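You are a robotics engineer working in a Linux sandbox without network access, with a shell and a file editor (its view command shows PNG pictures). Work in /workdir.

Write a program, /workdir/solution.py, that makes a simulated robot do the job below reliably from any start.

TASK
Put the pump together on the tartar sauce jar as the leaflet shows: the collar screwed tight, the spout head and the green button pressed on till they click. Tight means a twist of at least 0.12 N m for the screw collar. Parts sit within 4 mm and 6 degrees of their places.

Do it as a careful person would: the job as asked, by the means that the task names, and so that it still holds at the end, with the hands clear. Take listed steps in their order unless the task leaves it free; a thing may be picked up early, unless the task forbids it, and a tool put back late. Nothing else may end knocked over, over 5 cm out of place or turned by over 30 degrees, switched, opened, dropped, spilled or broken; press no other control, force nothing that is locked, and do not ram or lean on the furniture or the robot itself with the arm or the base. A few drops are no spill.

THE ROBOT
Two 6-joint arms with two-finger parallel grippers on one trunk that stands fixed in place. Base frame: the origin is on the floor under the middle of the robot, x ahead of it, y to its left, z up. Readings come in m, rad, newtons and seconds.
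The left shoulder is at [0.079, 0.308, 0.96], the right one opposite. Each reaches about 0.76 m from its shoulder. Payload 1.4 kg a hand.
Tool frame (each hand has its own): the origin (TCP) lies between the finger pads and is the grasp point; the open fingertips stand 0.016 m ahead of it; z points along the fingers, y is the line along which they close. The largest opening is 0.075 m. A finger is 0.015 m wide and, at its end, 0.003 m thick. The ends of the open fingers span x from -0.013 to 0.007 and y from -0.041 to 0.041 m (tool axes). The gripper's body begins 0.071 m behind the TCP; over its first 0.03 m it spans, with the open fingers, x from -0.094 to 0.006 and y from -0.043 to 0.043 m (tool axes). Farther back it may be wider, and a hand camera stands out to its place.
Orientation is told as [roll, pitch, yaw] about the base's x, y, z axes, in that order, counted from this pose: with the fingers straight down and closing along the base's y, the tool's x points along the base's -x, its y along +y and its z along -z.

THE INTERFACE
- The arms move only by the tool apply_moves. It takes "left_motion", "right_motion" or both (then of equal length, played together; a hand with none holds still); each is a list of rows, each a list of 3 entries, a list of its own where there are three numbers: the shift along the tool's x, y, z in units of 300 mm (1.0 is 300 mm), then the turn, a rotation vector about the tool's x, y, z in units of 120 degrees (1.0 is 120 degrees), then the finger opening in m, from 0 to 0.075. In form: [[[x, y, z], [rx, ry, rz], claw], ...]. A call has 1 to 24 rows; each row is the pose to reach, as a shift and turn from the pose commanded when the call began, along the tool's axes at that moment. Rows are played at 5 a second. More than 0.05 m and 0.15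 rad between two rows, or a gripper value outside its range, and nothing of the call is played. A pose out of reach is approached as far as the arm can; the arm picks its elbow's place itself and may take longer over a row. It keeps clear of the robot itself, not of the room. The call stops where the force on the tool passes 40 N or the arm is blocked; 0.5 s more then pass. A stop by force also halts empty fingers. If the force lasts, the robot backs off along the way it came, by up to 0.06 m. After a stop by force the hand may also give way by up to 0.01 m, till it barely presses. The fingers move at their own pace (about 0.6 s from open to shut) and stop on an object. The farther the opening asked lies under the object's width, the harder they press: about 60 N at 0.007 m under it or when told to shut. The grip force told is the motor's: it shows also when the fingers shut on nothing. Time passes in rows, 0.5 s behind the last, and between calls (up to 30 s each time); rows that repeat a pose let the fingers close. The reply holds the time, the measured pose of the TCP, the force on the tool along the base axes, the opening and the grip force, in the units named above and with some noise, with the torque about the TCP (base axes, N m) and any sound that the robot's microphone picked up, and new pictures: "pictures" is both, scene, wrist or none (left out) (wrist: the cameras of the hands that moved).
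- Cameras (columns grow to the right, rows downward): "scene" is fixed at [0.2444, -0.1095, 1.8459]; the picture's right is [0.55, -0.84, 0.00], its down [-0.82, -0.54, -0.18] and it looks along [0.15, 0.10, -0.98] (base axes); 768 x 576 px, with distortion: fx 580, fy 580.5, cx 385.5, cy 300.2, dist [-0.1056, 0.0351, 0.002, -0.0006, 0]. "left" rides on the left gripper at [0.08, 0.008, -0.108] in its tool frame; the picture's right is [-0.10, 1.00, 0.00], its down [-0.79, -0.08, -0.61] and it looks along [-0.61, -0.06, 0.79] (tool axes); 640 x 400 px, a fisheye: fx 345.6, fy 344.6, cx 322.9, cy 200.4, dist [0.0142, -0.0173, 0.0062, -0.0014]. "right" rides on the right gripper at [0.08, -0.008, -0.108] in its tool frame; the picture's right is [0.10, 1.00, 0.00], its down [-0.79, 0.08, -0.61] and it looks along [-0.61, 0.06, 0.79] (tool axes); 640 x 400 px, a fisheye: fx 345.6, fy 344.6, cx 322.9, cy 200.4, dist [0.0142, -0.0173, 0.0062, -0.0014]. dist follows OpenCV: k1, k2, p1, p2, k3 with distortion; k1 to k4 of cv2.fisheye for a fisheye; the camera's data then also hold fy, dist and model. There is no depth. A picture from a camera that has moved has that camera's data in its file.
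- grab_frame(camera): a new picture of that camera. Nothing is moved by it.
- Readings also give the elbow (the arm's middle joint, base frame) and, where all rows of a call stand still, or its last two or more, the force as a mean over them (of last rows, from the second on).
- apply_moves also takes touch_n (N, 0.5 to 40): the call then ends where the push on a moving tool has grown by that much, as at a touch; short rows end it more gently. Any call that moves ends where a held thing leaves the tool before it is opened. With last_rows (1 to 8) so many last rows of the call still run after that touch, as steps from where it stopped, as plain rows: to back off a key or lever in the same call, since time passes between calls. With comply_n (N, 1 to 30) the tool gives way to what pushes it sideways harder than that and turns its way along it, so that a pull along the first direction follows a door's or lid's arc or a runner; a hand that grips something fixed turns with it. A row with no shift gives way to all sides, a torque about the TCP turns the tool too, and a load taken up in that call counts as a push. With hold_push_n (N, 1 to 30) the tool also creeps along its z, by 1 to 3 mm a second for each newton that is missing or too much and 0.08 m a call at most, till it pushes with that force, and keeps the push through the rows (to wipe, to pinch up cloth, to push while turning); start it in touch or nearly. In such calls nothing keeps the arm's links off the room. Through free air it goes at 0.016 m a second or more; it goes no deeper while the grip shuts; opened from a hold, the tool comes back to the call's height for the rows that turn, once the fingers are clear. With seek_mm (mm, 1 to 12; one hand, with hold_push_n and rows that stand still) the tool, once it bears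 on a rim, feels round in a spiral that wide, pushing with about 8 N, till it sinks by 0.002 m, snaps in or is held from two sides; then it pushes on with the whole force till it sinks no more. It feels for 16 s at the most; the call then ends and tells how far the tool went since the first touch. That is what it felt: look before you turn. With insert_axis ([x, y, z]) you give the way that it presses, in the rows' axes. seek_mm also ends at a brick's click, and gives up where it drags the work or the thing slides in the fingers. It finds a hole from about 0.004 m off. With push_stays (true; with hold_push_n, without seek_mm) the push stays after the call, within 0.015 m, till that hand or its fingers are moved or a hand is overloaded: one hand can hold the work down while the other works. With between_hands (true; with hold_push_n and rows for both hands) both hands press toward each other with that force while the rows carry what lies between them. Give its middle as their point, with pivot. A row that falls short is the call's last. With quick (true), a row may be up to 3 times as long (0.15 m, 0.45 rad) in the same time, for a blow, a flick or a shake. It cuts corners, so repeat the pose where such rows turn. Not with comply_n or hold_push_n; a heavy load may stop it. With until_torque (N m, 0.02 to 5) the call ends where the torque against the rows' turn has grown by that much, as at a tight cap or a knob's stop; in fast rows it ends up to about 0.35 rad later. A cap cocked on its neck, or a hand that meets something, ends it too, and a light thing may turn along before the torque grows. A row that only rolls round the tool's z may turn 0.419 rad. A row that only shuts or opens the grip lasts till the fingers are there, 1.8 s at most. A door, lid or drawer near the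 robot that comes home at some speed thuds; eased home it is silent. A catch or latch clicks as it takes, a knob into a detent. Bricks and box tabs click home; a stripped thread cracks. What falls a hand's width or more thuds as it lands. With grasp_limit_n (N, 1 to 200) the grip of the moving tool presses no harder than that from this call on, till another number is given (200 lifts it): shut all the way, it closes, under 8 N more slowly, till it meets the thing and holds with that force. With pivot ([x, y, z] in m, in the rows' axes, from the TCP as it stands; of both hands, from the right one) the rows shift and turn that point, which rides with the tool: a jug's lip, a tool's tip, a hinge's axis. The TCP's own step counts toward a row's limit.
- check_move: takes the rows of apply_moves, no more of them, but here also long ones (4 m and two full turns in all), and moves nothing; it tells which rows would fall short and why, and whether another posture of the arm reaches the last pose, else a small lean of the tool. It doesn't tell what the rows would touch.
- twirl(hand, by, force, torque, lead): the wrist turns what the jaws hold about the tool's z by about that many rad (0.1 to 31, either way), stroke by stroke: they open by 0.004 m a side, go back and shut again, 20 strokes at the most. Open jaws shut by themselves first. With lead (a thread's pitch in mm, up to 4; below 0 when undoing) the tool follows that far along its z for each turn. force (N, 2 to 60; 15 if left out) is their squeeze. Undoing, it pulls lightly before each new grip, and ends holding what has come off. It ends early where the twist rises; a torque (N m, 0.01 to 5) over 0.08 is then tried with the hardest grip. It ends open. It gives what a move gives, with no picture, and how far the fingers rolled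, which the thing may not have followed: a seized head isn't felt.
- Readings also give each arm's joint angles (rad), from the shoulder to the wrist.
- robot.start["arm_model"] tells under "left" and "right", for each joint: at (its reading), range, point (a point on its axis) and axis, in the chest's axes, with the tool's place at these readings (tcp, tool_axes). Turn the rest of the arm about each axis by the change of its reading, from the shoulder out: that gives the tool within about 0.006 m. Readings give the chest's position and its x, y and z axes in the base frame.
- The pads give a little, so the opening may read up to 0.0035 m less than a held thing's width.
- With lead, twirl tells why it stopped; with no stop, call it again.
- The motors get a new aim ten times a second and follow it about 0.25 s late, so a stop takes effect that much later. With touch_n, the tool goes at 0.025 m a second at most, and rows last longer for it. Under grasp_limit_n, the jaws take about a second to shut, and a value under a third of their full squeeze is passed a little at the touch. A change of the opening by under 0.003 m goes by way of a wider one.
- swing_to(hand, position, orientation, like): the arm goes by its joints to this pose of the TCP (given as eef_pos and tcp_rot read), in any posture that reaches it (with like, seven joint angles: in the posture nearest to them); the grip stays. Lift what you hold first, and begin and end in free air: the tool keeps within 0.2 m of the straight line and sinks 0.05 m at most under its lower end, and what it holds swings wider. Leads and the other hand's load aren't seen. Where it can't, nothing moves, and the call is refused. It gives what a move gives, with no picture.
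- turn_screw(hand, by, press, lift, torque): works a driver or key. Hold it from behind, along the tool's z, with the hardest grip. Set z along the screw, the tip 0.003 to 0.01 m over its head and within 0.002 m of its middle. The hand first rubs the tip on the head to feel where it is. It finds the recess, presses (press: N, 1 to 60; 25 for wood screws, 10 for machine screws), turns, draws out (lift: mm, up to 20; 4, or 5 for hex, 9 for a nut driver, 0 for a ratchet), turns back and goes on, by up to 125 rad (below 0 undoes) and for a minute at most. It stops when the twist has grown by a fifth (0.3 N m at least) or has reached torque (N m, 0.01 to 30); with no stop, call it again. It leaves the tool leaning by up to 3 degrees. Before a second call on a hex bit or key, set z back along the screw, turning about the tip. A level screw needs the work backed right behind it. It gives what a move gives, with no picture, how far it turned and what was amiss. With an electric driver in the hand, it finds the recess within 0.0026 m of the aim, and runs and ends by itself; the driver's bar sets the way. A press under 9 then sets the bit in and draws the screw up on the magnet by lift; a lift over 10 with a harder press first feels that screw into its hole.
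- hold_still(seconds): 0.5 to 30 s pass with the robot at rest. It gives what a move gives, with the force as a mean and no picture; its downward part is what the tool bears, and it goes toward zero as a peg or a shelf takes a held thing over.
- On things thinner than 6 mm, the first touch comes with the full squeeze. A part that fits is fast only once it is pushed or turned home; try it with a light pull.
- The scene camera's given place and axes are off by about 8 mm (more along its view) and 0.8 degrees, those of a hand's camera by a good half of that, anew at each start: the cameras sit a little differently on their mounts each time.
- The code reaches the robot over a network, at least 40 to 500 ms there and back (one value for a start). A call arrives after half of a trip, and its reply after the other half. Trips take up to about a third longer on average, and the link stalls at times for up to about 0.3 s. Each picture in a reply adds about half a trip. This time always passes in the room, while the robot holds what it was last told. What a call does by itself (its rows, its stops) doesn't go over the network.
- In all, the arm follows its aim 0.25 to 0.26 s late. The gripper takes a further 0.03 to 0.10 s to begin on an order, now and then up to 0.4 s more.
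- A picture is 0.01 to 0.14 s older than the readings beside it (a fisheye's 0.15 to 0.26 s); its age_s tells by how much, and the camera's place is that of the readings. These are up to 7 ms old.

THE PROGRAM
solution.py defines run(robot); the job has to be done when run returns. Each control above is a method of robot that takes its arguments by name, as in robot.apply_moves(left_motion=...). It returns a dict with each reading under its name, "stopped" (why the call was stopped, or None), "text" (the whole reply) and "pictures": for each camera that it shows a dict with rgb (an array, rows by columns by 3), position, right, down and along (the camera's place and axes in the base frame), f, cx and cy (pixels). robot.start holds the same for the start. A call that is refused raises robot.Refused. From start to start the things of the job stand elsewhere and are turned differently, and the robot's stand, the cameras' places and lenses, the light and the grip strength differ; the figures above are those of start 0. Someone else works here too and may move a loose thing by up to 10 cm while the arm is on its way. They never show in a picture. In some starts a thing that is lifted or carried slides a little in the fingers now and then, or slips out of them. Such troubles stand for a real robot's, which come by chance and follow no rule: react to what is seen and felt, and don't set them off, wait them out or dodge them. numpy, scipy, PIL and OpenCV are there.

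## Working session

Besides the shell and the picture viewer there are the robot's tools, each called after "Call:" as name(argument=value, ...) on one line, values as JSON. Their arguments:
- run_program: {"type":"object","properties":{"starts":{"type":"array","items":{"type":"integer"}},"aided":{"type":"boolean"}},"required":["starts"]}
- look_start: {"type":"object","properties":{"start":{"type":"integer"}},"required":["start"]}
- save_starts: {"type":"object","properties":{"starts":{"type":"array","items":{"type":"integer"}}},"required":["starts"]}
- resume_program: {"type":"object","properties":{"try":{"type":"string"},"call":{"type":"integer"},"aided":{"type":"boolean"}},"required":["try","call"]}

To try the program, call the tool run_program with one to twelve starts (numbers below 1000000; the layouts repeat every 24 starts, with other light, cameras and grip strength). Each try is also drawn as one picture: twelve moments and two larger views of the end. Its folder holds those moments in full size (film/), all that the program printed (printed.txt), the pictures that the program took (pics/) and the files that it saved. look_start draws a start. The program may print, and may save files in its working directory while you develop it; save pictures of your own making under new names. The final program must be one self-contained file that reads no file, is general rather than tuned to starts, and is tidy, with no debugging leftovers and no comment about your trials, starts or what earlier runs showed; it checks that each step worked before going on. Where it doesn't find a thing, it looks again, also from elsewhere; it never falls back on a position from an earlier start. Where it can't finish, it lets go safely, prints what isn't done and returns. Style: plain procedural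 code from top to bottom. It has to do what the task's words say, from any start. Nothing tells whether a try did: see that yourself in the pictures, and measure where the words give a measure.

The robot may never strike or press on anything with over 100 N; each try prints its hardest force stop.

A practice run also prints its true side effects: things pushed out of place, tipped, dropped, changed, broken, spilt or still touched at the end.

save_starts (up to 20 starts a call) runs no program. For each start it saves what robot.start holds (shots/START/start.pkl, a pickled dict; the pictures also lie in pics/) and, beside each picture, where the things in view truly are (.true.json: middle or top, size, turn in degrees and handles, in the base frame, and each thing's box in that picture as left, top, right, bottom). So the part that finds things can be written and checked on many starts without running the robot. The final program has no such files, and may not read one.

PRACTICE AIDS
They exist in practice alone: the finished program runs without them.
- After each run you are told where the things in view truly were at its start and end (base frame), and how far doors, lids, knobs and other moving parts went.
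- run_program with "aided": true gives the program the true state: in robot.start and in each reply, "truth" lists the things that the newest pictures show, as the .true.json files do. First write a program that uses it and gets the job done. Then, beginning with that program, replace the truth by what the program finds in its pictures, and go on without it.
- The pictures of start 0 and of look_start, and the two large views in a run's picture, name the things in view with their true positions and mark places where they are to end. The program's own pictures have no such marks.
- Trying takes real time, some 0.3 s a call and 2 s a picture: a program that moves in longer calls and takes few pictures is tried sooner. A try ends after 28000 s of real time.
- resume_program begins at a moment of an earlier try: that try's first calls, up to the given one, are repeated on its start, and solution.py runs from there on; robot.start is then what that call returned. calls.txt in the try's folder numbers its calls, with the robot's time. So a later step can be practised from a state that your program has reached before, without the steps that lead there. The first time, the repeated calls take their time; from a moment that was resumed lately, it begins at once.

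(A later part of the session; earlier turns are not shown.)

```bash
cd /workdir; cat src/35_fit.py src/40_move.py
```

```text
# ---------------------------------------------------------------- fitting shapes to pictures

def in_sight(view, points, blockers):
    """The pixels of points, and which of them show in the picture."""
    pixels, size = project(view, points), view["rgb"].shape[1::-1]
    inside = (pixels > 3).all(1) & (pixels < np.subtract(size, 4)).all(1) & ((points - view["pose"][0]) @ view["pose"][1][:, 2] > 0)
    inside[inside] = sample(view["clear"], pixels[inside]) > 0
    inside[inside] = ~hidden(view["pose"][0], points[inside], blockers)
    return pixels, inside


def coil_picture(view, thing):
    """The picture with the gaps between a spring's coils filled in."""
    pitch = .007 * view["f"] / norm(thing["pose"][0] - view["pose"][0])
    key = "coils", int(pitch / 2) * 2 + 3
    if key not in view:
        grey = cv2.GaussianBlur(np.log(view["rgb"].astype(np.float32) + 20), (0, 0), .6)
        disc = cv2.getStructuringElement(cv2.MORPH_ELLIPSE, (5, 5))
        wires = np.maximum(cv2.morphologyEx(grey, cv2.MORPH_BLACKHAT, disc), cv2.morphologyEx(grey, cv2.MORPH_TOPHAT, disc)).max(-1)
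        disc = cv2.getStructuringElement(cv2.MORPH_ELLIPSE, (key[1], key[1]))
        filled = cv2.GaussianBlur(cv2.morphologyEx(np.clip(wires, .05, .25), cv2.MORPH_CLOSE, disc), (0, 0), 1)
        view[key] = np.dstack([(filled * 800).astype(np.uint8)] * 3)
    return view[key]


def trace(view, thing, others, reach):
    """Looks for edges across those of a thing, as far as reach. Gives the places and the strengths of the best
    few at each point, in pixels, and how the thing's edges and the camera move them."""
    eye = view["pose"][0]
    points, along = edges(thing, eye)
    pixels, shown = in_sight(view, points, placed(thing_solids([thing] + others) + view["solids"]))
    points, along, pixels = points[shown], along[shown], pixels[shown]
    moves = (project(view, points + np.eye(3)[:, None] * 1e-4) - pixels) / 1e-4
    tangents = unit(np.einsum("kij,ik->ij", moves, along))
    normals = tangents[:, ::-1] * [1, -1]
    scale = view["f"] / norm(thing["pose"][0] + thing["pose"][1] @ SHAPES[thing["kind"]][0]["middle"] - eye)
    count = int(2 * min(reach * scale + 4, 40))
    offsets = np.arange(-count, count + 1) / 2
    across = pixels[:, None, None] + offsets[:, None, None] * normals[:, None, None] + np.array([-1.5, 0, 1.5])[:, None] * tangents[:, None, None]
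    image = coil_picture(view, thing) if thing["kind"] == "spring" else view["rgb"]
    values = np.log(sample(image, np.clip(across, 0, np.subtract(image.shape[1::-1], 1))).astype(np.float32) + 20)
    level = values.mean(2)
    rise = np.maximum(norm(level[:, 4:] - level[:, :-4]) - .4 * norm(values[:, 2:-2, 2] - values[:, 2:-2, 0]), 0)
    before, here, after = rise[:, :-2], rise[:, 1:-1], rise[:, 2:]
    peaks = np.where((here > before) & (here >= after), here, 0)
    best = np.argsort(-peaks / (1 + (offsets[3:-3] / count) ** 2), 1)[:, :2 + count // 7]
    before, here, after, peaks = (np.take_along_axis(a, best, 1) for a in (before, here, after, peaks))
    places = offsets[3:-3][best] + np.clip(.25 * (after - before) / np.maximum(2 * here - before - after, 1e-6), -.25, .25)
    shifts = np.einsum("kij,ij->ik", moves, normals)
    return dict(places=places, strengths=peaks ** 2 / (peaks ** 2 + .02), scale=np.full(len(points), scale), span=np.full(len(points), count - 2.0),
                slopes=np.hstack([shifts, np.cross(points - thing["pose"][0], shifts)]),
                camera_slopes=-np.hstack([shifts, np.cross(points - eye, shifts)]), pixels=pixels)


def agreement(found, shifts, blur):
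    """How well each found edge agrees with the thing's edges, shifted by so many pixels."""
    width = np.hypot(found["scale"] * blur, .9)[:, None]
    return found["strengths"] * np.exp(-.5 * ((found["places"] - shifts[..., None]) / width) ** 2), width[:, 0]


def fit(things, freedoms, views, others, search=0.0, slack=None):
    """Moves the things till their edges lie on those in the views.

    Each thing's freedom has for its columns the shifts and turns that it may well have; slack has the same for each view.
    With search it first tries places as far off as that. Each thing's "score" then tells how well it fits, from 0 to 1.
    """
    bodies, freedoms = things + (views if slack else []), freedoms + (slack or [])
    ends = np.cumsum([0] + [freedom.shape[1] for freedom in freedoms])
    moved, picker = np.zeros(ends[-1]), np.random.default_rng(0)
    for reach, blurs in ([(search, (.002, .0015))] if search else []) + [(.003, (.001, .0007, .0004)), (.001, (.0004, .0002, 0))]:
        traces = []
        for i, thing in enumerate(things):
            for k, view in enumerate(views):
                found = trace(view, thing, others + things[:i] + things[i + 1:], reach)
                found["rows"], found["owner"] = np.zeros((len(found["scale"]), ends[-1])), np.full(len(found["scale"]), i)
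                found["rows"][:, ends[i]:ends[i + 1]] = found["slopes"] @ freedoms[i]
                if slack:
                    j = len(things) + k
                    found["rows"][:, ends[j]:ends[j + 1]] = found["camera_slopes"] @ freedoms[j]
                for key in ("places", "strengths"):
                    found[key] = np.pad(found[key], ((0, 0), (0, 13 - found[key].shape[1])))
                traces.append(found)
        found = {key: np.concatenate([part[key] for part in traces]) for key in traces[0]}
        used = max(np.count_nonzero(found["strengths"].any(0)), 1)
        found.update(places=found["places"][:, :used], strengths=found["strengths"][:, :used])
        step, rows = np.zeros(ends[-1]), found["rows"]
        for i in list(range(len(things), len(bodies))) + list(range(len(things))) if reach == search else []:
            own = np.flatnonzero(rows[:, ends[i]:ends[i + 1]].any(1))
            own = {key: value[own[::len(own) // 250 + 1]] for key, value in found.items()}
            for width, blur in ((1.0, search / 5), (.4, search / 8), (.15, search / 12)):
                tries = np.tile(step, (300, 1))
                tries[1:, ends[i]:ends[i + 1]] += picker.normal(size=(299, ends[i + 1] - ends[i])) * width
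                step = tries[np.argmax(agreement(own, tries @ own["rows"].T, blur)[0].max(-1).sum(-1) - .5 * (tries ** 2).sum(1))]
        for blur in np.repeat(blurs, 3):
            shares, width = agreement(found, rows @ step, blur)
            shares = shares ** 2 / (shares.sum(1, keepdims=True) + .1)
            weights = shares.sum(1) / width ** 2
            matrix = rows.T * weights @ rows + np.eye(ends[-1])
            step = np.linalg.solve(matrix, rows.T @ ((shares * found["places"]).sum(1) / width ** 2) - moved)
        moved += step
        for i, body in enumerate(bodies):
            body["pose"] = nudge(body["pose"], freedoms[i] @ step[ends[i]:ends[i + 1]])
    hits = agreement(found, rows @ step, .0002)[0].max(1) - np.minimum(found["strengths"].sum(1) / found["span"], .5)
    doubt = np.linalg.inv(matrix)
    for i, thing in enumerate(things):
        own, block = found["owner"] == i, slice(ends[i], ends[i + 1])
        thing.update(score=hits[own].sum() / (own.sum() + 10), seen=own.sum(), doubt=freedoms[i] @ doubt[block, block] @ freedoms[i].T)


# ---------------------------------------------------------------- moving among things

def skin(part, spacing, radius):
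    """Balls (x, y, z, radius) that cover one of the hand's blocks."""
    corners = part["corners"].reshape(2, 2, 2, 3)
    counts = [int(norm(np.diff(corners, axis=k)).max() / spacing) + 2 for k in range(3)]
    grid = np.einsum("ai,bj,ck,ijkd->abcd", *(np.linspace([1, 0], [0, 1], count) for count in counts), corners)
    outside = np.ones(counts, bool)
    outside[1:-1, 1:-1, 1:-1] = False
    return np.c_[grid[outside], np.full(outside.sum(), radius)]


FINGER_SKINS = [np.vstack([skin(parts[0], .01, 0), skin(parts[1], .016, .001), skin(parts[2], .02, .003)]) for parts in FINGER_BLOCKS]
HAND_SKIN = np.vstack([skin(HAND_BLOCKS[0], .02, .005), skin(HAND_BLOCKS[1], .03, .01), np.linspace([-.01, 0, -.135, .018], [.088, 0, -.116, .026], 6)])


def arm_balls(arm, q, gap, load=None):
    """Middles and radii of balls that cover the arm at joint angles q, with the thing that it carries."""
    balls = [HAND_SKIN] + [balls + [0, side * gap / 2, 0, 0] for side, balls in zip((-1, 1), FINGER_SKINS)]
    if load:
        balls.append(np.pad(edges(dict(load, pose=load["grasp"]), np.array([1.0, 0, 0]))[0], ((0, 0), (0, 1))))
    balls, (position, axes), joints = np.vstack(balls), true_pose(arm, q), chain(arm, q)[2]
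    links = np.concatenate([np.linspace(joints[..., j, :], joints[..., j + 1, :], count, axis=-2) for j, count in ((1, 5), (2, 6), (3, 3))], -2)
    return np.concatenate([position[..., None, :] + balls[:, :3] @ back(axes), links], -2), np.r_[balls[:, 3], np.full(links.shape[-2], .055)]


def distance(things, points, sideways=0.0, within=.06):
    """How far points are from the things, as far as that is within the limit; sideways widens the things."""
    flat = points.reshape(-1, 3).astype(np.float32)
    far = np.full(len(flat), within, np.float32)
    for thing in things:
        parts, (position, axes) = SHAPES[thing["kind"]], thing["pose"]
        size = max(norm(part["middle"] - parts[0]["middle"]) + part["size"] for part in parts) + within
        offsets = flat - (position + axes @ parts[0]["middle"]).astype(np.float32)
        near = np.flatnonzero(np.einsum("ij,ij->i", offsets, offsets) < size ** 2)
        for part in parts if len(near) else []:
            origin, turned = compose(thing["pose"], part["pose"])
            local = (flat[near] - origin) @ turned
            out = np.hypot(*np.maximum(np.abs(local[:, :2]) - part["half"][:2], 0).T) - part["radius"] - sideways
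            over = np.maximum(part["low"] - local[:, 2], local[:, 2] - part["high"])
            far[near] = np.minimum(far[near], np.where((out > 0) & (over > 0), np.hypot(out, over), np.maximum(out, over)))
    return far.reshape(points.shape[:-1])


def room(things, balls, others=None, table=TABLE):
    """How much room balls have to the table, to the things and to other balls."""
    points, radii = balls
    far = np.minimum(points[..., 2] - table, distance(things, points, .002, .09))
    if others:
        apart, nearest = cKDTree(others[0].reshape(-1, 3)).query(points[..., ::-3, :], distance_upper_bound=.2)
        far[..., ::-3] = np.minimum(far[..., ::-3], apart - others[1][nearest % len(others[1])] - .015)
    return (far - radii).min(-1)


def other_arm(world, arm):
    return world["arms"]["right" if arm["side"] > 0 else "left"]


def present_balls(arm):
    return arm_balls(arm, arm["q"], arm["gap"], arm["held"])


def lying(world, *but):
    """The known things that no hand holds."""
    held = [arm["held"] for arm in world["arms"].values()]
    return [thing for thing in world["things"] if not any(thing is other for other in held + list(but))]


def check_hold(arm):
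    """Raises a setback if what the hand carried has left its fingers."""
    if arm["held"] and arm["gap"] < arm["held"]["least gap"]:
        thing, arm["held"] = arm["held"], None
        thing["lost"] = True
        raise Setback(f"the {thing['kind']} slipped out of the fingers")


def go_along(world, arm, path, free=True, **options):
    reply = follow(world, {arm["name"]: path + path[-1:]}, free, **options)
    check_hold(arm)
    if reply["stopped"] and free:
        raise Setback(f"the {arm['name']} arm was stopped: {reply['stopped']}")
    return reply


def go_straight(world, arm, goal, step=.012, free=True, **options):
    return go_along(world, arm, tool_line(arm, goal, step), free, **options)


def dip(world, arm, drop):
    """Lowers the hand by the shoulder alone, so that friction keeps the other joints where they are."""
    step = np.eye(6)[1] * -drop / chain(arm, arm["q"])[1][2, 1]
    return go_along(world, arm, list(np.linspace(arm["q"], arm["q"] + step, int(abs(drop) / .004) + 2)[1:]), free=False)


def find_way(world, arm, goal):
    """The shortest of some ways to the joint angles that keeps clear of everything, and the room that it has to spare."""
    things, others, gap = lying(world), present_balls(other_arm(world, arm)), max(arm["gap"], arm["opening"])
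    ends, picker = np.array([arm["q"], goal]), np.random.default_rng(1)
    end_room, end_places = room(things, arm_balls(arm, ends, gap, arm["held"]), others), true_pose(arm, ends)[0]
    vias = []
    for q, outward in zip(ends, heading(-arm["side"] * ends[:, 0])):
        shifts = np.array([rise * UP - draw * outward for rise, draw in ((.05, 0), (.1, .03), (.16, .07), (.02, .08), (.08, .16), (.22, .15))])
        position, axes = true_pose(arm, q)
        high = np.array([q[0], -.1, 1.5, .9, 1.57, q[5]])
        vias.append([q, *solve(arm, (position + shifts, axes), np.tile(q, (len(shifts), 1)))[0], (q + high) / 2, high])
    ways = [np.array([ends[0], first, second, ends[1]]) for first in vias[0] for second in vias[1]]
    ways.sort(key=lambda way: np.abs(np.diff(way, axis=0) * [1.5, 1.5, 1.2, .7, .6, .4]).max(1).sum() + .1 * np.diff(way, axis=0).any(1).sum())
    best = -np.inf, None
    for count in range(len(ways) + 60):
        way = ways[count] if count < len(ways) else best[1] + picker.normal(size=(4, 6)) * [[0], [.15], [.15], [0]]
        way[1:3] = np.clip(way[1:3], np.minimum(arm["range"][:, 0] + .05, ends.min(0)), np.maximum(arm["range"][:, 1] - .05, ends.max(0)))
        path = [q for first, second in zip(way, way[1:]) if (first != second).any() for q in joint_line(arm, first, second)] or [goal]
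        steps = np.vstack([path, (np.array(path[1:] + path[-1:]) + path) / 2])
        away = norm(true_pose(arm, steps)[0][:, None] - end_places)
        need = np.minimum((end_room - .002 + .2 * away).min(1), .025)
        spare = (room(things, arm_balls(arm, steps, gap, arm["held"]), others) - need).min()
        best = max(best, (spare, way, path), key=lambda found: found[0])
        if spare >= 0:
            break
    note("travel", arm["name"], count, "spare", best[0], "ends", end_room * 1e3, "rows", len(best[2]))  #DBG
    return best[2], best[0]


def travel(world, arm, goal, then=None):
    """Takes the arm to the joint angles. Where it is to go on to those of then, the other arm makes way if need be."""
    other = other_arm(world, arm)
    if then is not None and (room([], arm_balls(arm, np.array([goal, then]), WIDE, arm["held"]), present_balls(other), -np.inf) < .025).any():
        park(world, other)
    path, spare = find_way(world, arm, goal)
    if spare < 0 and then is not None and not parked(other):
        park(world, other)
        path, spare = find_way(world, arm, goal)
    if spare < -.012:
        raise Setback(f"no free way for the {arm['name']} arm")
    arm["fix"] = SAME
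    go_along(world, arm, path)


def rest_angles(arm):
    return solve(arm, (np.array([.2, .5 * arm["side"], 1.0]), tool_axes(.3 * arm["side"], .1)))[0]


def parked(arm):
    return np.abs(arm["q"] - rest_angles(arm)).max() < .1


def park(world, arm):
    if not parked(arm):
        travel(world, arm, rest_angles(arm))


def strain(q):
    """How awkward postures are: near full stretch or near the ends of the wrist's travel."""
    near_ends = [(.95 - q[..., 2]) / .4, (q[..., 2] - 2.5) / .3, (np.abs(q[..., 3]) - 1.3) / .2, (np.abs(q[..., 5]) - 1.6) / .3,
                 (np.abs(q[..., 0]) - .8) / .3]
    return sum(np.maximum(excess, 0) ** 2 for excess in near_ends) + (q[..., 4] - 1.57) ** 2 + .5 * (np.abs(q[..., 5]) - .9) ** 2


def ease(arm, poses, rises, gap, things, others=None):
    """What it costs the arm to bring the tool down to each of the poses through the rises; infinite where it can't."""
    position, axes = poses[0].reshape(-1, 3), poses[1].reshape(-1, 3, 3)
    cost, left, q = np.zeros(len(position)), np.flatnonzero(axes[:, 2, 2] < .2), None
    for rise in rises:
        if len(left):
            q, reached = solve(arm, (position[left] + rise * UP, axes[left]), q)
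            left, q = left[reached], q[reached]
        if len(left):
            free = room(things, arm_balls(arm, q, gap), others)
            cost[left] = np.maximum(cost[left], strain(q) + (np.maximum(min(rise * .7, .015) - free, 0) / .006) ** 2)
            left, q = left[free > -.0005], q[free > -.0005]
    cost[np.setdiff1d(np.arange(len(cost)), left)] = np.inf
    return cost.reshape(poses[0].shape[:-1])


def look(world, *arms):
    """Placed views from the cameras of these arms, which stand still for it."""
    pictures = command(world, {arm["name"]: [arm["aim"]] for arm in arms}, pictures="wrist")["pictures"]
    for arm in arms:
        check_hold(arm)
    views = [new_view(world, arm["name"], pictures[arm["name"]]) for arm in arms]
    register(world, views, .015)
    for view in views:  #DBG
        view["truth"] = world["reply"].get("truth")  #DBG
        world.setdefault("shots", []).append(view)  #DBG
        note("  look", view["name"], len(world["shots"]) - 1, "ties", view["ties"], pose_error(view["pose"], expected_pose(world, view)) * 1e3)  #DBG
    return views


def adopt(world, views):
    """Takes the cameras' places in fitted views for where the hands truly are."""
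    for view in views:
        arm = world["arms"][view["name"]]
        arm["fix"] = compose(arm["fix"], compose(invert(tool_pose(arm)), compose(view["pose"], invert(arm["camera"]))))


def watch(world, arm, target, worker=None, drop=.0, slopes=(.2, .35, .5, .7), distances=(.21, .24, .28)):
    """Brings the arm's camera to look at a point, from the side of the worker's line of sight if there is one.

    It leaves the worker room to go down by drop.
    """
    azimuth, slope, far = (a.ravel() for a in np.meshgrid(np.arange(-2.4, 2.41, .2), slopes, distances))
    lines = heading(azimuth) * np.cos(slope)[:, None] - UP * np.sin(slope)[:, None]
    axes = tool_axes(azimuth, 1.15 - slope)
    poses, cost = (target - lines * far[:, None] - axes @ arm["camera"][0], axes), 8 * far + (slope - slopes[0])
    points, radii = present_balls(other_arm(world, arm))
    cost -= .4 * (norm(poses[0] - tool_pose(arm)[0]) < .02)
    if worker:
        eye = compose(tool_pose(worker), worker["camera"])[0]
        cost += 3 * (heading(azimuth) @ unit((target - eye) * [1, 1, 0])) ** 2
    cost += ease(arm, raised(poses, -.02), [.02], WIDE, lying(world), (np.stack([points, points - UP * drop / 2, points - UP * drop]), radii + .01))
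    blockers = placed(thing_solids([thing for thing in lying(world) if distance([thing], target) > .02]))
    for k in np.argsort(cost)[:min(30, np.isfinite(cost).sum())]:
        if not hidden(target - lines[k] * far[k], target[None], blockers)[0]:
            note("watch", arm["name"], azimuth[k], slope[k], far[k], cost[k])  #DBG
            arm["opening"] = WIDE
            if norm(poses[0][k] - tool_pose(arm)[0]) > .02 or arm["gap"] < WIDE - .005:
                travel(world, arm, solve(arm, (poses[0][k], poses[1][k]))[0])
            return True
    return False
```

```bash
cd /workdir; cat src/45_find.py src/50_plan.py
```

```text
# ---------------------------------------------------------------- finding things

CELL = .004
LEVELS = np.array([.004, .009, .017, .026, .045, .065, .09, .118])
GRID = np.stack(np.meshgrid(np.arange(.244, .8, CELL), np.arange(-.6, .6, CELL), TABLE, indexing="ij"), -1)[:, :, 0]
# How things look beside the table's wood: lightness, blueness, greenness and fine detail, and how much each varies.
COLOURS = {"wood": ((0, .01, 0, -4.9), (.2, .07, .025, .5)), "board": ((-.19, .58, -.08, -5.1), (.15, .04, .025, .45)),
           "jar": ((-.3, .4, -.04, -4.4), (.45, .1, .04, .8)), "lid": ((-.12, .48, -.07, -5), (.2, .05, .025, .55)),
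           "barrel": ((-.03, .34, -.05, -5.1), (.2, .09, .025, .45)), "ball": ((-.16, .34, -.06, -2.95), (.18, .13, .03, .45)),
           "spring": ((-.18, .33, -.06, -2.7), (.2, .18, .03, .4)), "plunger": ((-.45, .32, -.06, -4.6), (.13, .1, .03, .55)),
           "collar": ((-1.08, .49, -.08, -3.9), (.28, .08, .04, 1)), "ring": ((-.6, 1.38, -.12, -2.6), (.35, .22, .06, .8)),
           "spout": ((.18, .44, -.06, -4.1), (.25, .07, .025, .65)), "button": ((-.46, .63, .45, -4.1), (.22, .15, .13, .9)),
           "leaflet": ((.1, .44, -.06, -4), (.4, .08, .03, 1.2))}
# The parts of each shape whose upper rims are looked for as well.
RIMS = {"jar": (1,), "lid": (0, 1), "barrel": (1, 2), "collar": (0,)}
UNROUND = ("jar", "lid", "spout", "pump board", "spout board")
LEAST_SCORE = .14


def colour_picture(view):
    """The view in the terms of COLOURS."""
    if "colours" not in view:
        logs = np.log(cv2.GaussianBlur(view["rgb"].astype(np.float32), (0, 0), .8) + 8)
        table = GRID[::4, ::4].reshape(-1, 3)
        pixels = project(view, table)
        seen = sample(logs, pixels)
        wood = (sample(view["free"], pixels) > 0) & (seen[:, 0] - seen[:, 2] > .2) & ((table - view["pose"][0]) @ view["pose"][1][:, 2] > 0)
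        logs -= np.median(seen[wood], 0) if wood.sum() > 10 else (5.1, 4.9, 4.6)
        light = logs.mean(-1)
        detail = np.log(cv2.GaussianBlur(np.abs(light - cv2.medianBlur(light, 5)), (0, 0), 1.5) + .004)
        view["colours"] = np.dstack([light, logs[..., 2] - logs[..., 0], logs[..., 1] - (logs[..., 0] + logs[..., 2]) / 2, detail]).astype(np.float32)
    return view["colours"]


def likeness(colours, name):
    mean, spread = np.float32(COLOURS[name])
    off = (colours - mean) / spread
    return (1 + np.einsum("ij,ij->i", off, off) / 8) ** -6 / spread.prod()


def floor_height(things, points):
    """The height of the table under points, or of the board that lies there."""
    flat = points * [1, 1, 0] + UP * (TABLE + .002)
    return TABLE + .008 * (distance([thing for thing in things if "board" in thing["kind"]], flat, within=.01) < 0)


def carve(views, floor, names, levels=LEVELS):
    """For each of the named colours, how much each cell over the floor shows it in all the views."""
    cells = (floor + levels[:, None, None, None] * UP).reshape(-1, 3).astype(np.float32)
    sums, counts = np.full((len(names), len(cells)), np.log(.1), np.float32), np.ones(len(cells), np.float32)
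    for view in views:
        pose = tuple(part.astype(np.float32) for part in view["pose"])
        near = np.flatnonzero(((cells - pose[0]) @ pose[1][:, 2] > .08) & ((view["name"] == "scene") | (norm(cells - pose[0]) < .6)))
        pixels = project(view, cells[near], pose)
        shown = sample(view["free"], pixels) > 0
        near, colours = near[shown], sample(colour_picture(view), pixels[shown])
        wood, board = likeness(colours, "wood") * 3 + 10, likeness(colours, "board")
        for row, name in zip(sums, names):
            own = likeness(colours, name)
            row[near] += np.log(own / (own + wood + board * (name != "board")) + .04)
        counts[near] += 1
    return dict(zip(names, np.exp(sums / counts).reshape((len(names), len(levels)) + floor.shape[:2])))


def level_edges(views, cells):
    """The edges that all views agree on at the height of the cells, as directions of twice their angle."""
    sums, counts = np.zeros(cells.shape[:2] + (2,), np.float32), np.full(cells.shape[:2] + (1,), 1.5, np.float32)
    for view in views:
        pixels = project(view, cells).astype(np.float32)
        shown = (sample(view["free"], pixels) > 0) & (unit(view["pose"][0] - cells)[..., 2] > .25) & ((cells - view["pose"][0]) @ view["pose"][1][:, 2] > .08)
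        shown = cv2.erode(np.uint8(shown), np.ones((3, 3), np.uint8))[..., None]
        fine = cv2.remap(colour_picture(view), cv2.resize(pixels, None, fx=3, fy=3), None, cv2.INTER_LINEAR)[..., :2]
        x, y = (cv2.Sobel(fine, -1, k, 1 - k, scale=1 / 4) for k in (0, 1))
        turned = np.dstack([(x * x - y * y).sum(-1), 2 * (x * y).sum(-1)]) / ((x * x + y * y).sum(-1, keepdims=True) + .005)
        sums += cv2.resize(turned, cells.shape[1::-1], interpolation=cv2.INTER_AREA) * shown
        counts += shown
    return sums / counts


def rim_score(part, pose, field):
    """How well the upper rim of a thing's part lies on the edges, with the thing over each cell."""
    on_top = part["points"][:, 2] > part["high"] - .0001
    cells, twice = part["points"][on_top] @ pose[1].T / CELL, 2 * np.arctan2(*(part["along"][on_top] @ pose[1].T).T[1::-1])
    ticks = np.arange(-20, 21)
    marks = np.maximum(1 - np.abs(ticks - cells[:, :2, None]), 0)
    kernels = np.einsum("pi,pj,pk->kij", marks[:, 0], marks[:, 1], -heading(twice)[:, :2] / len(twice))
    return sum(cv2.filter2D(field[..., k], -1, kernels[k], borderType=cv2.BORDER_CONSTANT) for k in (0, 1))


def find_leaflet(white):
    """The leaflet that stands behind the work, if its foot shows in a carved level, and the cells that it hides."""
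    labels = cv2.connectedComponents(cv2.morphologyEx(np.uint8(cv2.blur(white, (3, 3)) > .25), cv2.MORPH_OPEN, np.ones((3, 9), np.uint8)))[1]
    mask = (labels == np.bincount(labels[-2], labels[-2] > 0).argmax()) & (labels > 0)
    columns, behind = np.flatnonzero(mask.any(0)), cv2.dilate(np.uint8(mask), np.ones((7, 9), np.uint8)) > 0
    if not 40 < len(columns) < 160:
        return [], behind
    x, y, _ = GRID[mask.argmax(0)[columns], columns].T
    slopes = np.linspace(-.25, .25, 21)
    fronts = np.median(x - slopes[:, None] * (y - y.mean()), 1)
    best = (np.abs(x - slopes[:, None] * (y - y.mean()) - fronts[:, None]) < CELL).sum(1).argmax()
    return [dict(kind="leaflet", pose=(np.array([fronts[best], y.mean(), TABLE]), turn(-slopes[best] * UP)))], behind


def attitudes(kind):
    """The ways in which a thing may rest, as poses over a point of the floor."""
    yaws = {"jar": (10, 90), "lid": (10, 90), "spout": (12, 360), "pump board": (6, 180), "spout board": (6, 180)}.get(kind, (1, 1))
    poses = [(np.zeros(3), turn(UP * np.radians(yaw))) for yaw in range(0, yaws[1], yaws[0])]
    leans = {"barrel": (.6, 1.52), "spring": (np.pi / 2,), "plunger": (1.63,), "ring": (np.pi / 2,)}.get(kind, ())
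    for lean in leans:
        for yaw in range(0, 180 if lean == np.pi / 2 else 360, 15):
            axes = turn(UP * np.radians(yaw)) @ turn([0, lean, 0])
            poses.append((UP * SHAPES[kind][0]["radius"] * np.sin(lean) - axes[:, 2] * [1, 1, 0] * SHAPES[kind][0]["high"] / 2, axes))
    return poses


def guesses(kind, views, volume, floor, things):
    """The likeliest places of a thing in a carved volume, each with its "colour" score."""
    half = int(max(norm(part["middle"]) + part["size"] for part in SHAPES[kind]) / CELL) + 4
    around = np.stack(np.meshgrid(LEVELS[:len(volume)], *[np.arange(-half, half + 1) * CELL] * 2, indexing="ij"), -1)[..., [1, 2, 0]]
    cells = floor + LEVELS[:len(volume), None, None, None] * UP
    found, volume = [], volume * (distance(things, cells, within=.01) > .003)
    rims = [(SHAPES[kind][k], level_edges(views, floor + UP * SHAPES[kind][k]["high"])) for k in RIMS.get(kind, ())]
    for position, axes in attitudes(kind):
        far = distance([dict(kind=kind, pose=(position, axes))], around, within=.02)
        inside = far < 0
        beside = (far > .004) & (far < .009) & inside.any((1, 2), keepdims=True) & ~inside.any(0)
        kernel = np.float32(inside / inside.sum() - .7 * beside / beside.sum())
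        score = sum(cv2.filter2D(level, -1, weights, borderType=cv2.BORDER_CONSTANT) for level, weights in zip(volume, kernel) if weights.any())
        if axes[2, 2] < .99:
            score = score * (.6 if kind == "ring" else .9)
        elif rims:
            score = score + sum(rim_score(part, (position, axes), field) for part, field in rims) * 2 / len(rims)
        peaks = np.argwhere((score == cv2.dilate(score, np.ones((7, 7)))) & (score > .03))
        for i, k in peaks[np.argsort(-score[tuple(peaks.T)])[:12]]:
            found.append(dict(kind=kind, pose=(floor[i, k] + position, axes), colour=score[i, k]))
    if kind == "plunger":
        found += [dict(kind=kind, pose=compose(thing["pose"], (np.array([.08, .065, .008]), np.eye(3))), colour=.4) for thing in things if thing["kind"] == "spout board"]
    kept = []
    for guess in sorted(found, key=lambda guess: -guess["colour"]):
        middle, up = middle_of(guess), guess["pose"][1][:, 2]
        twins = [norm(middle_of(other) - middle) < .025 and abs(other["pose"][1][:, 2] @ up) > .9 for other in kept]
        if len(kept) < 4 and not any(twins) and distance(things, middle + UP * .012) > -.001:
            kept.append(guess)
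    return kept


def best_views(views, thing, things, count=7):
    """The views that show most of a thing, taken in turn from the different cameras."""
    ranked = {}
    for view in views:
        points = edges(thing, view["pose"][0])[0][::3]
        share = in_sight(view, points, placed(thing_solids(things) + view["solids"]))[1].mean()
        if share > .15:
            ranked.setdefault(view["name"], []).append((-share * view["f"] / norm(middle_of(thing) - view["pose"][0]), view))
    ranked = [(worth / (1 + k), view) for own in ranked.values() for k, (worth, view) in enumerate(sorted(own, key=lambda pair: pair[0]))]
    return [view for _, view in sorted(ranked, key=lambda pair: pair[0])[:count]]


def tipped(guess, downhill, lean):
    """The guess leaning that way from a board's edge, with its lowest point on the table."""
    tip = turn(np.cross(UP, downhill) * lean)
    pose = middle_of(guess) + tip @ (guess["pose"][0] - middle_of(guess)), tip @ guess["pose"][1]
    return dict(guess, pose=raised(pose, TABLE - edges(dict(guess, pose=pose), UP * 9)[0][:, 2].min()))


def refine(guess, views, things):
    """The guess fitted to the views: as it is, or else tilted, as on the edge of a board."""
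    kind, views, guess = guess["kind"], best_views(views, guess, things), dict(guess, score=0.0)
    size, twist, upright = SHAPES[kind][0]["size"], .06 * (kind in UNROUND), lean_of(guess["pose"][1]) < .1
    if not views:
        return guess
    if kind == "ball":
        fit([guess], [freedom(.001, .001, .0003, 0, 0, 0)], views, things)
        return dict(guess, score=guess["colour"] * .7)
    spokes, tries = heading(np.arange(24) * np.pi / 12), []
    low = floor_height(things, middle_of(guess) + spokes * size) < TABLE + .004
    if upright and 0 < low.mean() < 1 and kind not in ("jar", "pump board", "spout board"):
        tries = [tipped(guess, unit(spokes[low].mean(0)), np.arcsin(min(.008 / size / share, .7))) for share in (.9, 1.25, 1.7)]
    if upright:
        fit([guess], [freedom(.003, .003, .0004, .003, .03 * (kind == "spout") + .003, twist, axes=guess["pose"][1])], views, things, .007)
    else:
        tries = [dict(guess)]
    for tilted in tries:
        lean, about = min(.0015 / size, .08) + .05 * (not upright), middle_of(tilted) - tilted["pose"][0]
        fit([tilted], [freedom(.003, .003, .0015, lean, lean, twist if upright else .1, about=about)], views, things, .008)
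    return max([guess] + tries, key=lambda found: found["score"] + .02 * (found is guess))


def tidy_axes(thing):
    """Turns a round thing's own axes about its axis till their y is level, and takes the end of a lying spring
    that is nearer to the robot for its top."""
    (position, axes), kind = thing["pose"], thing["kind"]
    if kind in ("spring", "ring") and axes[2, 2] < .5 and axes[:2, 2] @ (position[:2] - [.06, np.copysign(.3, position[1])]) > 0:
        position, axes = 2 * middle_of(thing) - position, axes * [1, -1, -1]
    if kind not in UNROUND:
        thing["pose"] = position, turn(UP * np.arctan2(axes[1, 2], axes[0, 2])) @ turn([0, lean_of(axes) * (lean_of(axes) > .03), 0])


def find(world, kinds, views):
    """Adds a thing of each of the kinds to the known things. Returns the kinds that didn't show."""
    things, missing = world["things"], []
    floor = GRID * [1, 1, 0] + UP * floor_height(things, GRID)[..., None]
    volumes = carve(views, floor, list({kind.split()[-1] for kind in kinds}), LEVELS[1:2] if "board" in kinds[0] else LEVELS)
    for kind in kinds:
        volume = volumes[kind.split()[-1]] * ~world["behind"]
        tries = guesses(kind, views, volume, floor, things)
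        if "board" in kind:
            tries += [dict(guess, pose=(guess["pose"][0], guess["pose"][1] * [-1, -1, 1])) for guess in tries]
        tries = [refine(guess, views, things) for guess in tries if guess["colour"] > .7 * tries[0]["colour"]]
        best = max(tries, key=lambda guess: guess["score"] + guess["colour"] / 2, default=None)
        note("find", kind, [(round(t["colour"], 2), round(t["score"], 2), round(np.degrees(lean_of(t["pose"][1])))) for t in tries], best and best["pose"][0] * 1e3)  #DBG
        if best and best["score"] > LEAST_SCORE:
            tidy_axes(best)
            things.append(best)
        else:
            missing.append(kind)
    return missing


def survey(world, views):
    """Finds the leaflet, the boards, the jar and the parts in the views of the look round."""
    world["things"], world["behind"] = find_leaflet(carve(views, GRID, ["leaflet"], LEVELS[:1])["leaflet"][0])
    find(world, ["pump board", "spout board"], views)
    find(world, ["jar", "lid", "ring", "ring", "button", "spout", "spring", "barrel", "plunger", "collar", "ball"], views)


def read_label(world, views):
    """Adds what the views tell of how much print there is on each of the jar's four sides."""
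    jar = named(world, "jar")
    across, height = np.meshgrid(np.arange(-.036, .037, .001), np.arange(.04, .086, .001))
    for side, seen in enumerate(jar.setdefault("print", [[], [], [], []])):
        axes = jar["pose"][1] @ turn(UP * side * np.pi / 2)
        points = jar["pose"][0] + np.stack([across, 0 * across - .053, height], -1) @ axes.T
        for view in views:
            line = view["pose"][0] - points.mean((0, 1))
            sharpness = unit(line) @ -axes[:, 1] * view["f"] / norm(line)
            shown = in_sight(view, points[::3, ::3].reshape(-1, 3), placed(thing_solids(lying(world)) + view["solids"]))[1]
            if sharpness > 300 and shown.mean() > .5:
                grey = np.log(sample(view["rgb"], project(view, points)).mean(-1) + 15)
                marks = np.abs(cv2.GaussianBlur(grey, (0, 0), 1) - cv2.GaussianBlur(grey, (0, 0), 3))
                seen.append(np.median(marks[::3, ::3].ravel()[shown]))

# ---------------------------------------------------------------- planning grips

PINCH = np.array([-.001, 0, .010])
YAWS, TILTS = np.meshgrid(np.arange(24) * np.pi / 12, np.radians([-60, -45, -30, -15, 0, 8, 16, 23, 30, 36, 42, 55, 70]), indexing="ij")
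# For each part: how high up it the fingertips reach, its width there, and the turn after which it looks the same.
GRIPS = {"lid": (.014, .042, np.pi / 2), "barrel": (.1245, .042, 0), "ball": (.001, .014, 0), "spring": (.050, .022, 0), "plunger": (.080, .0114, 0),
         "collar": (.008, .053, 0), "ring": (.0012, .026, 0), "spout": (.011, .0296, 2 * np.pi), "button": (.0015, .0374, 0)}
AWKWARD = 6.0


def grips(kind):
    """The tool's poses in a part's own frame at which it may be gripped, by yaw and tilt."""
    axes = tool_axes(YAWS, TILTS)
    height = GRIPS[kind][0] + .006 * np.cos(TILTS) + .007 * np.abs(np.sin(TILTS))
    return UP * height[..., None] - axes @ PINCH, axes


def grip_costs(kind):
    """What speaks against each grip on the part itself; the spout's tube has to lie between the fingers."""
    crosswise = np.abs(np.sin(YAWS)) * (kind == "spout")
    return 2 * (TILTS - .15) ** 2 + np.where(crosswise < np.where(np.cos(YAWS) > 0, .55, .3), 2 * crosswise, np.inf)


def same_turns(kind):
    """The turns about its axis that leave a part looking the same, in steps of the grips' yaw."""
    return np.arange(0, 24, round(GRIPS[kind][2] * 12 / np.pi) or 1)


def lift_height(thing):
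    """How far a hand is raised to be clear of the thing that it would grip."""
    return .055 if thing["kind"] in ("spring", "plunger", "lid", "collar", "spout") else .045


def pick_costs(arm, thing, things):
    kind, poses = thing["kind"], compose(thing["pose"], grips(thing["kind"]))
    cost = grip_costs(kind) + 40 * poses[1][..., 2, 1] ** 2
    if norm(thing["pose"][0][:2] - arm["points"][0][:2]) > .76:
        return cost + np.inf
    usable = cost < AWKWARD
    cost[usable] += ease(arm, (poses[0][usable], poses[1][usable]), (0, .015, lift_height(thing)), min(GRIPS[kind][1] + .014, WIDE), things + [thing])
    return np.where(usable, cost, np.inf)


def place_costs(arm, kind, place, rise, things):
    """The cost of each grip for setting a part down at the place, turned as suits it best."""
    cost = ease(arm, compose(place, grips(kind)), (0, rise / 2, rise), GRIPS[kind][1] + .008, things)
    return np.min([np.roll(cost, -steps, 0) for steps in same_turns(kind)], 0)


def best_grip(world, kind, costs):
    """The least of the costs, which are given for each arm, with its arm and grip."""
    index, yaw, tilt = np.unravel_index(np.argmin(costs), np.shape(costs))
    note("grip", kind, np.min(costs, (1, 2)), np.degrees([YAWS[yaw, tilt], TILTS[yaw, tilt]]))  #DBG
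    return np.min(costs), list(world["arms"].values())[index], tuple(part[yaw, tilt] for part in grips(kind))


def plan_place(world, arm, place, rise):
    """The place, turned as suits the arm best for setting down what it holds."""
    thing = arm["held"]
    axes = place[1] @ turn(np.multiply.outer(same_turns(thing["kind"]) * np.pi / 12, UP))
    poses = compose((np.broadcast_to(place[0], axes.shape[:-1]), axes), invert(thing["grasp"]))
    for lift in (.002, .006, .012):
        cost = ease(arm, raised(poses, lift), (0, rise / 2 - lift, rise - lift), arm["gap"] + .008, lying(world))
        if np.isfinite(cost.min()):
            return place[0], axes[cost.argmin()]
    raise Setback(f"the {thing['kind']} can't be brought to its place as it is held")


def free_spots(world, thing, things, count=8):
    """Places on the table or a board where a thing could stand with room for the fingers, the handiest first."""
    foot = norm(edges(dict(thing, pose=SAME), UP)[0][:, :2]).max()
    spots = GRID[::3, ::3].reshape(-1, 3)
    floors = floor_height(things, spots[:, None] + heading(np.arange(12) * np.pi / 6) * (foot + .008))
    spots = spots * [1, 1, 0] + UP * floors[:, :1]
    near = np.min([distance([other], np.c_[spots[:, :2], np.full(len(spots), TABLE + height)], within=.2) - foot - margin for other in things
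                   for height, margin in ((.0135, .02), (.06, .05)) if "board" not in other["kind"]], 0)
    for board in [other for other in things if "board" in other["kind"]]:
        for part in SHAPES[board["kind"]][1:]:
            near = np.minimum(near, norm((spots - compose(board["pose"], part["pose"])[0])[:, :2]) - part["radius"] - foot - .02)
    reach = np.min([norm(spots[:, :2] - arm["points"][0][:2]) for arm in world["arms"].values()], 0)
    cost = norm(spots - thing["pose"][0]) + 3 * np.maximum(np.abs(reach - .36) - .05, 0) - 3 * np.minimum(near, .025)
    cost[(near < 0) | (np.ptp(floors, axis=1) > 0) | (spots[:, 0] - foot < .285)] = np.inf
    chosen = []
    while len(chosen) < count and np.isfinite(cost.min()):
        chosen.append(spots[cost.argmin()])
        cost[norm(spots - chosen[-1]) < .07] = np.inf
    return chosen


def plan_shift(world, thing, picks, things, onward=(0, 0)):
    """The cost, arm, grip and place for standing a thing elsewhere, from where it is easy to take on at the onward costs."""
    kind, arms, best = thing["kind"], list(world["arms"].values()), (np.inf, None, None, None)
    for count, position in enumerate(free_spots(world, thing, things)):
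        there = [ease(arm, compose((position, np.eye(3)), grips(kind)), (0, .02, .045), min(GRIPS[kind][1] + .014, WIDE), things) for arm in arms]
        for steps in range(24):
            turned = np.roll(there, -steps, 1)
            cost = np.min(turned + picks) + min(np.min(own + grip_costs(kind) + later) for own, later in zip(turned, onward)) + .3 * count
            place = position, turn(UP * steps * np.pi / 12)
            if cost < best[0] and (kind != "spout" or distance(things, edges(dict(thing, pose=raised(place, .004)), UP * 9)[0]).min() > .002):
                best = cost, turned + picks, place
        if best[0] < 3 + .5 * count:
            break
    return (best[0], *best_grip(world, kind, best[1])[1:], best[2]) if np.isfinite(best[0]) else best
```

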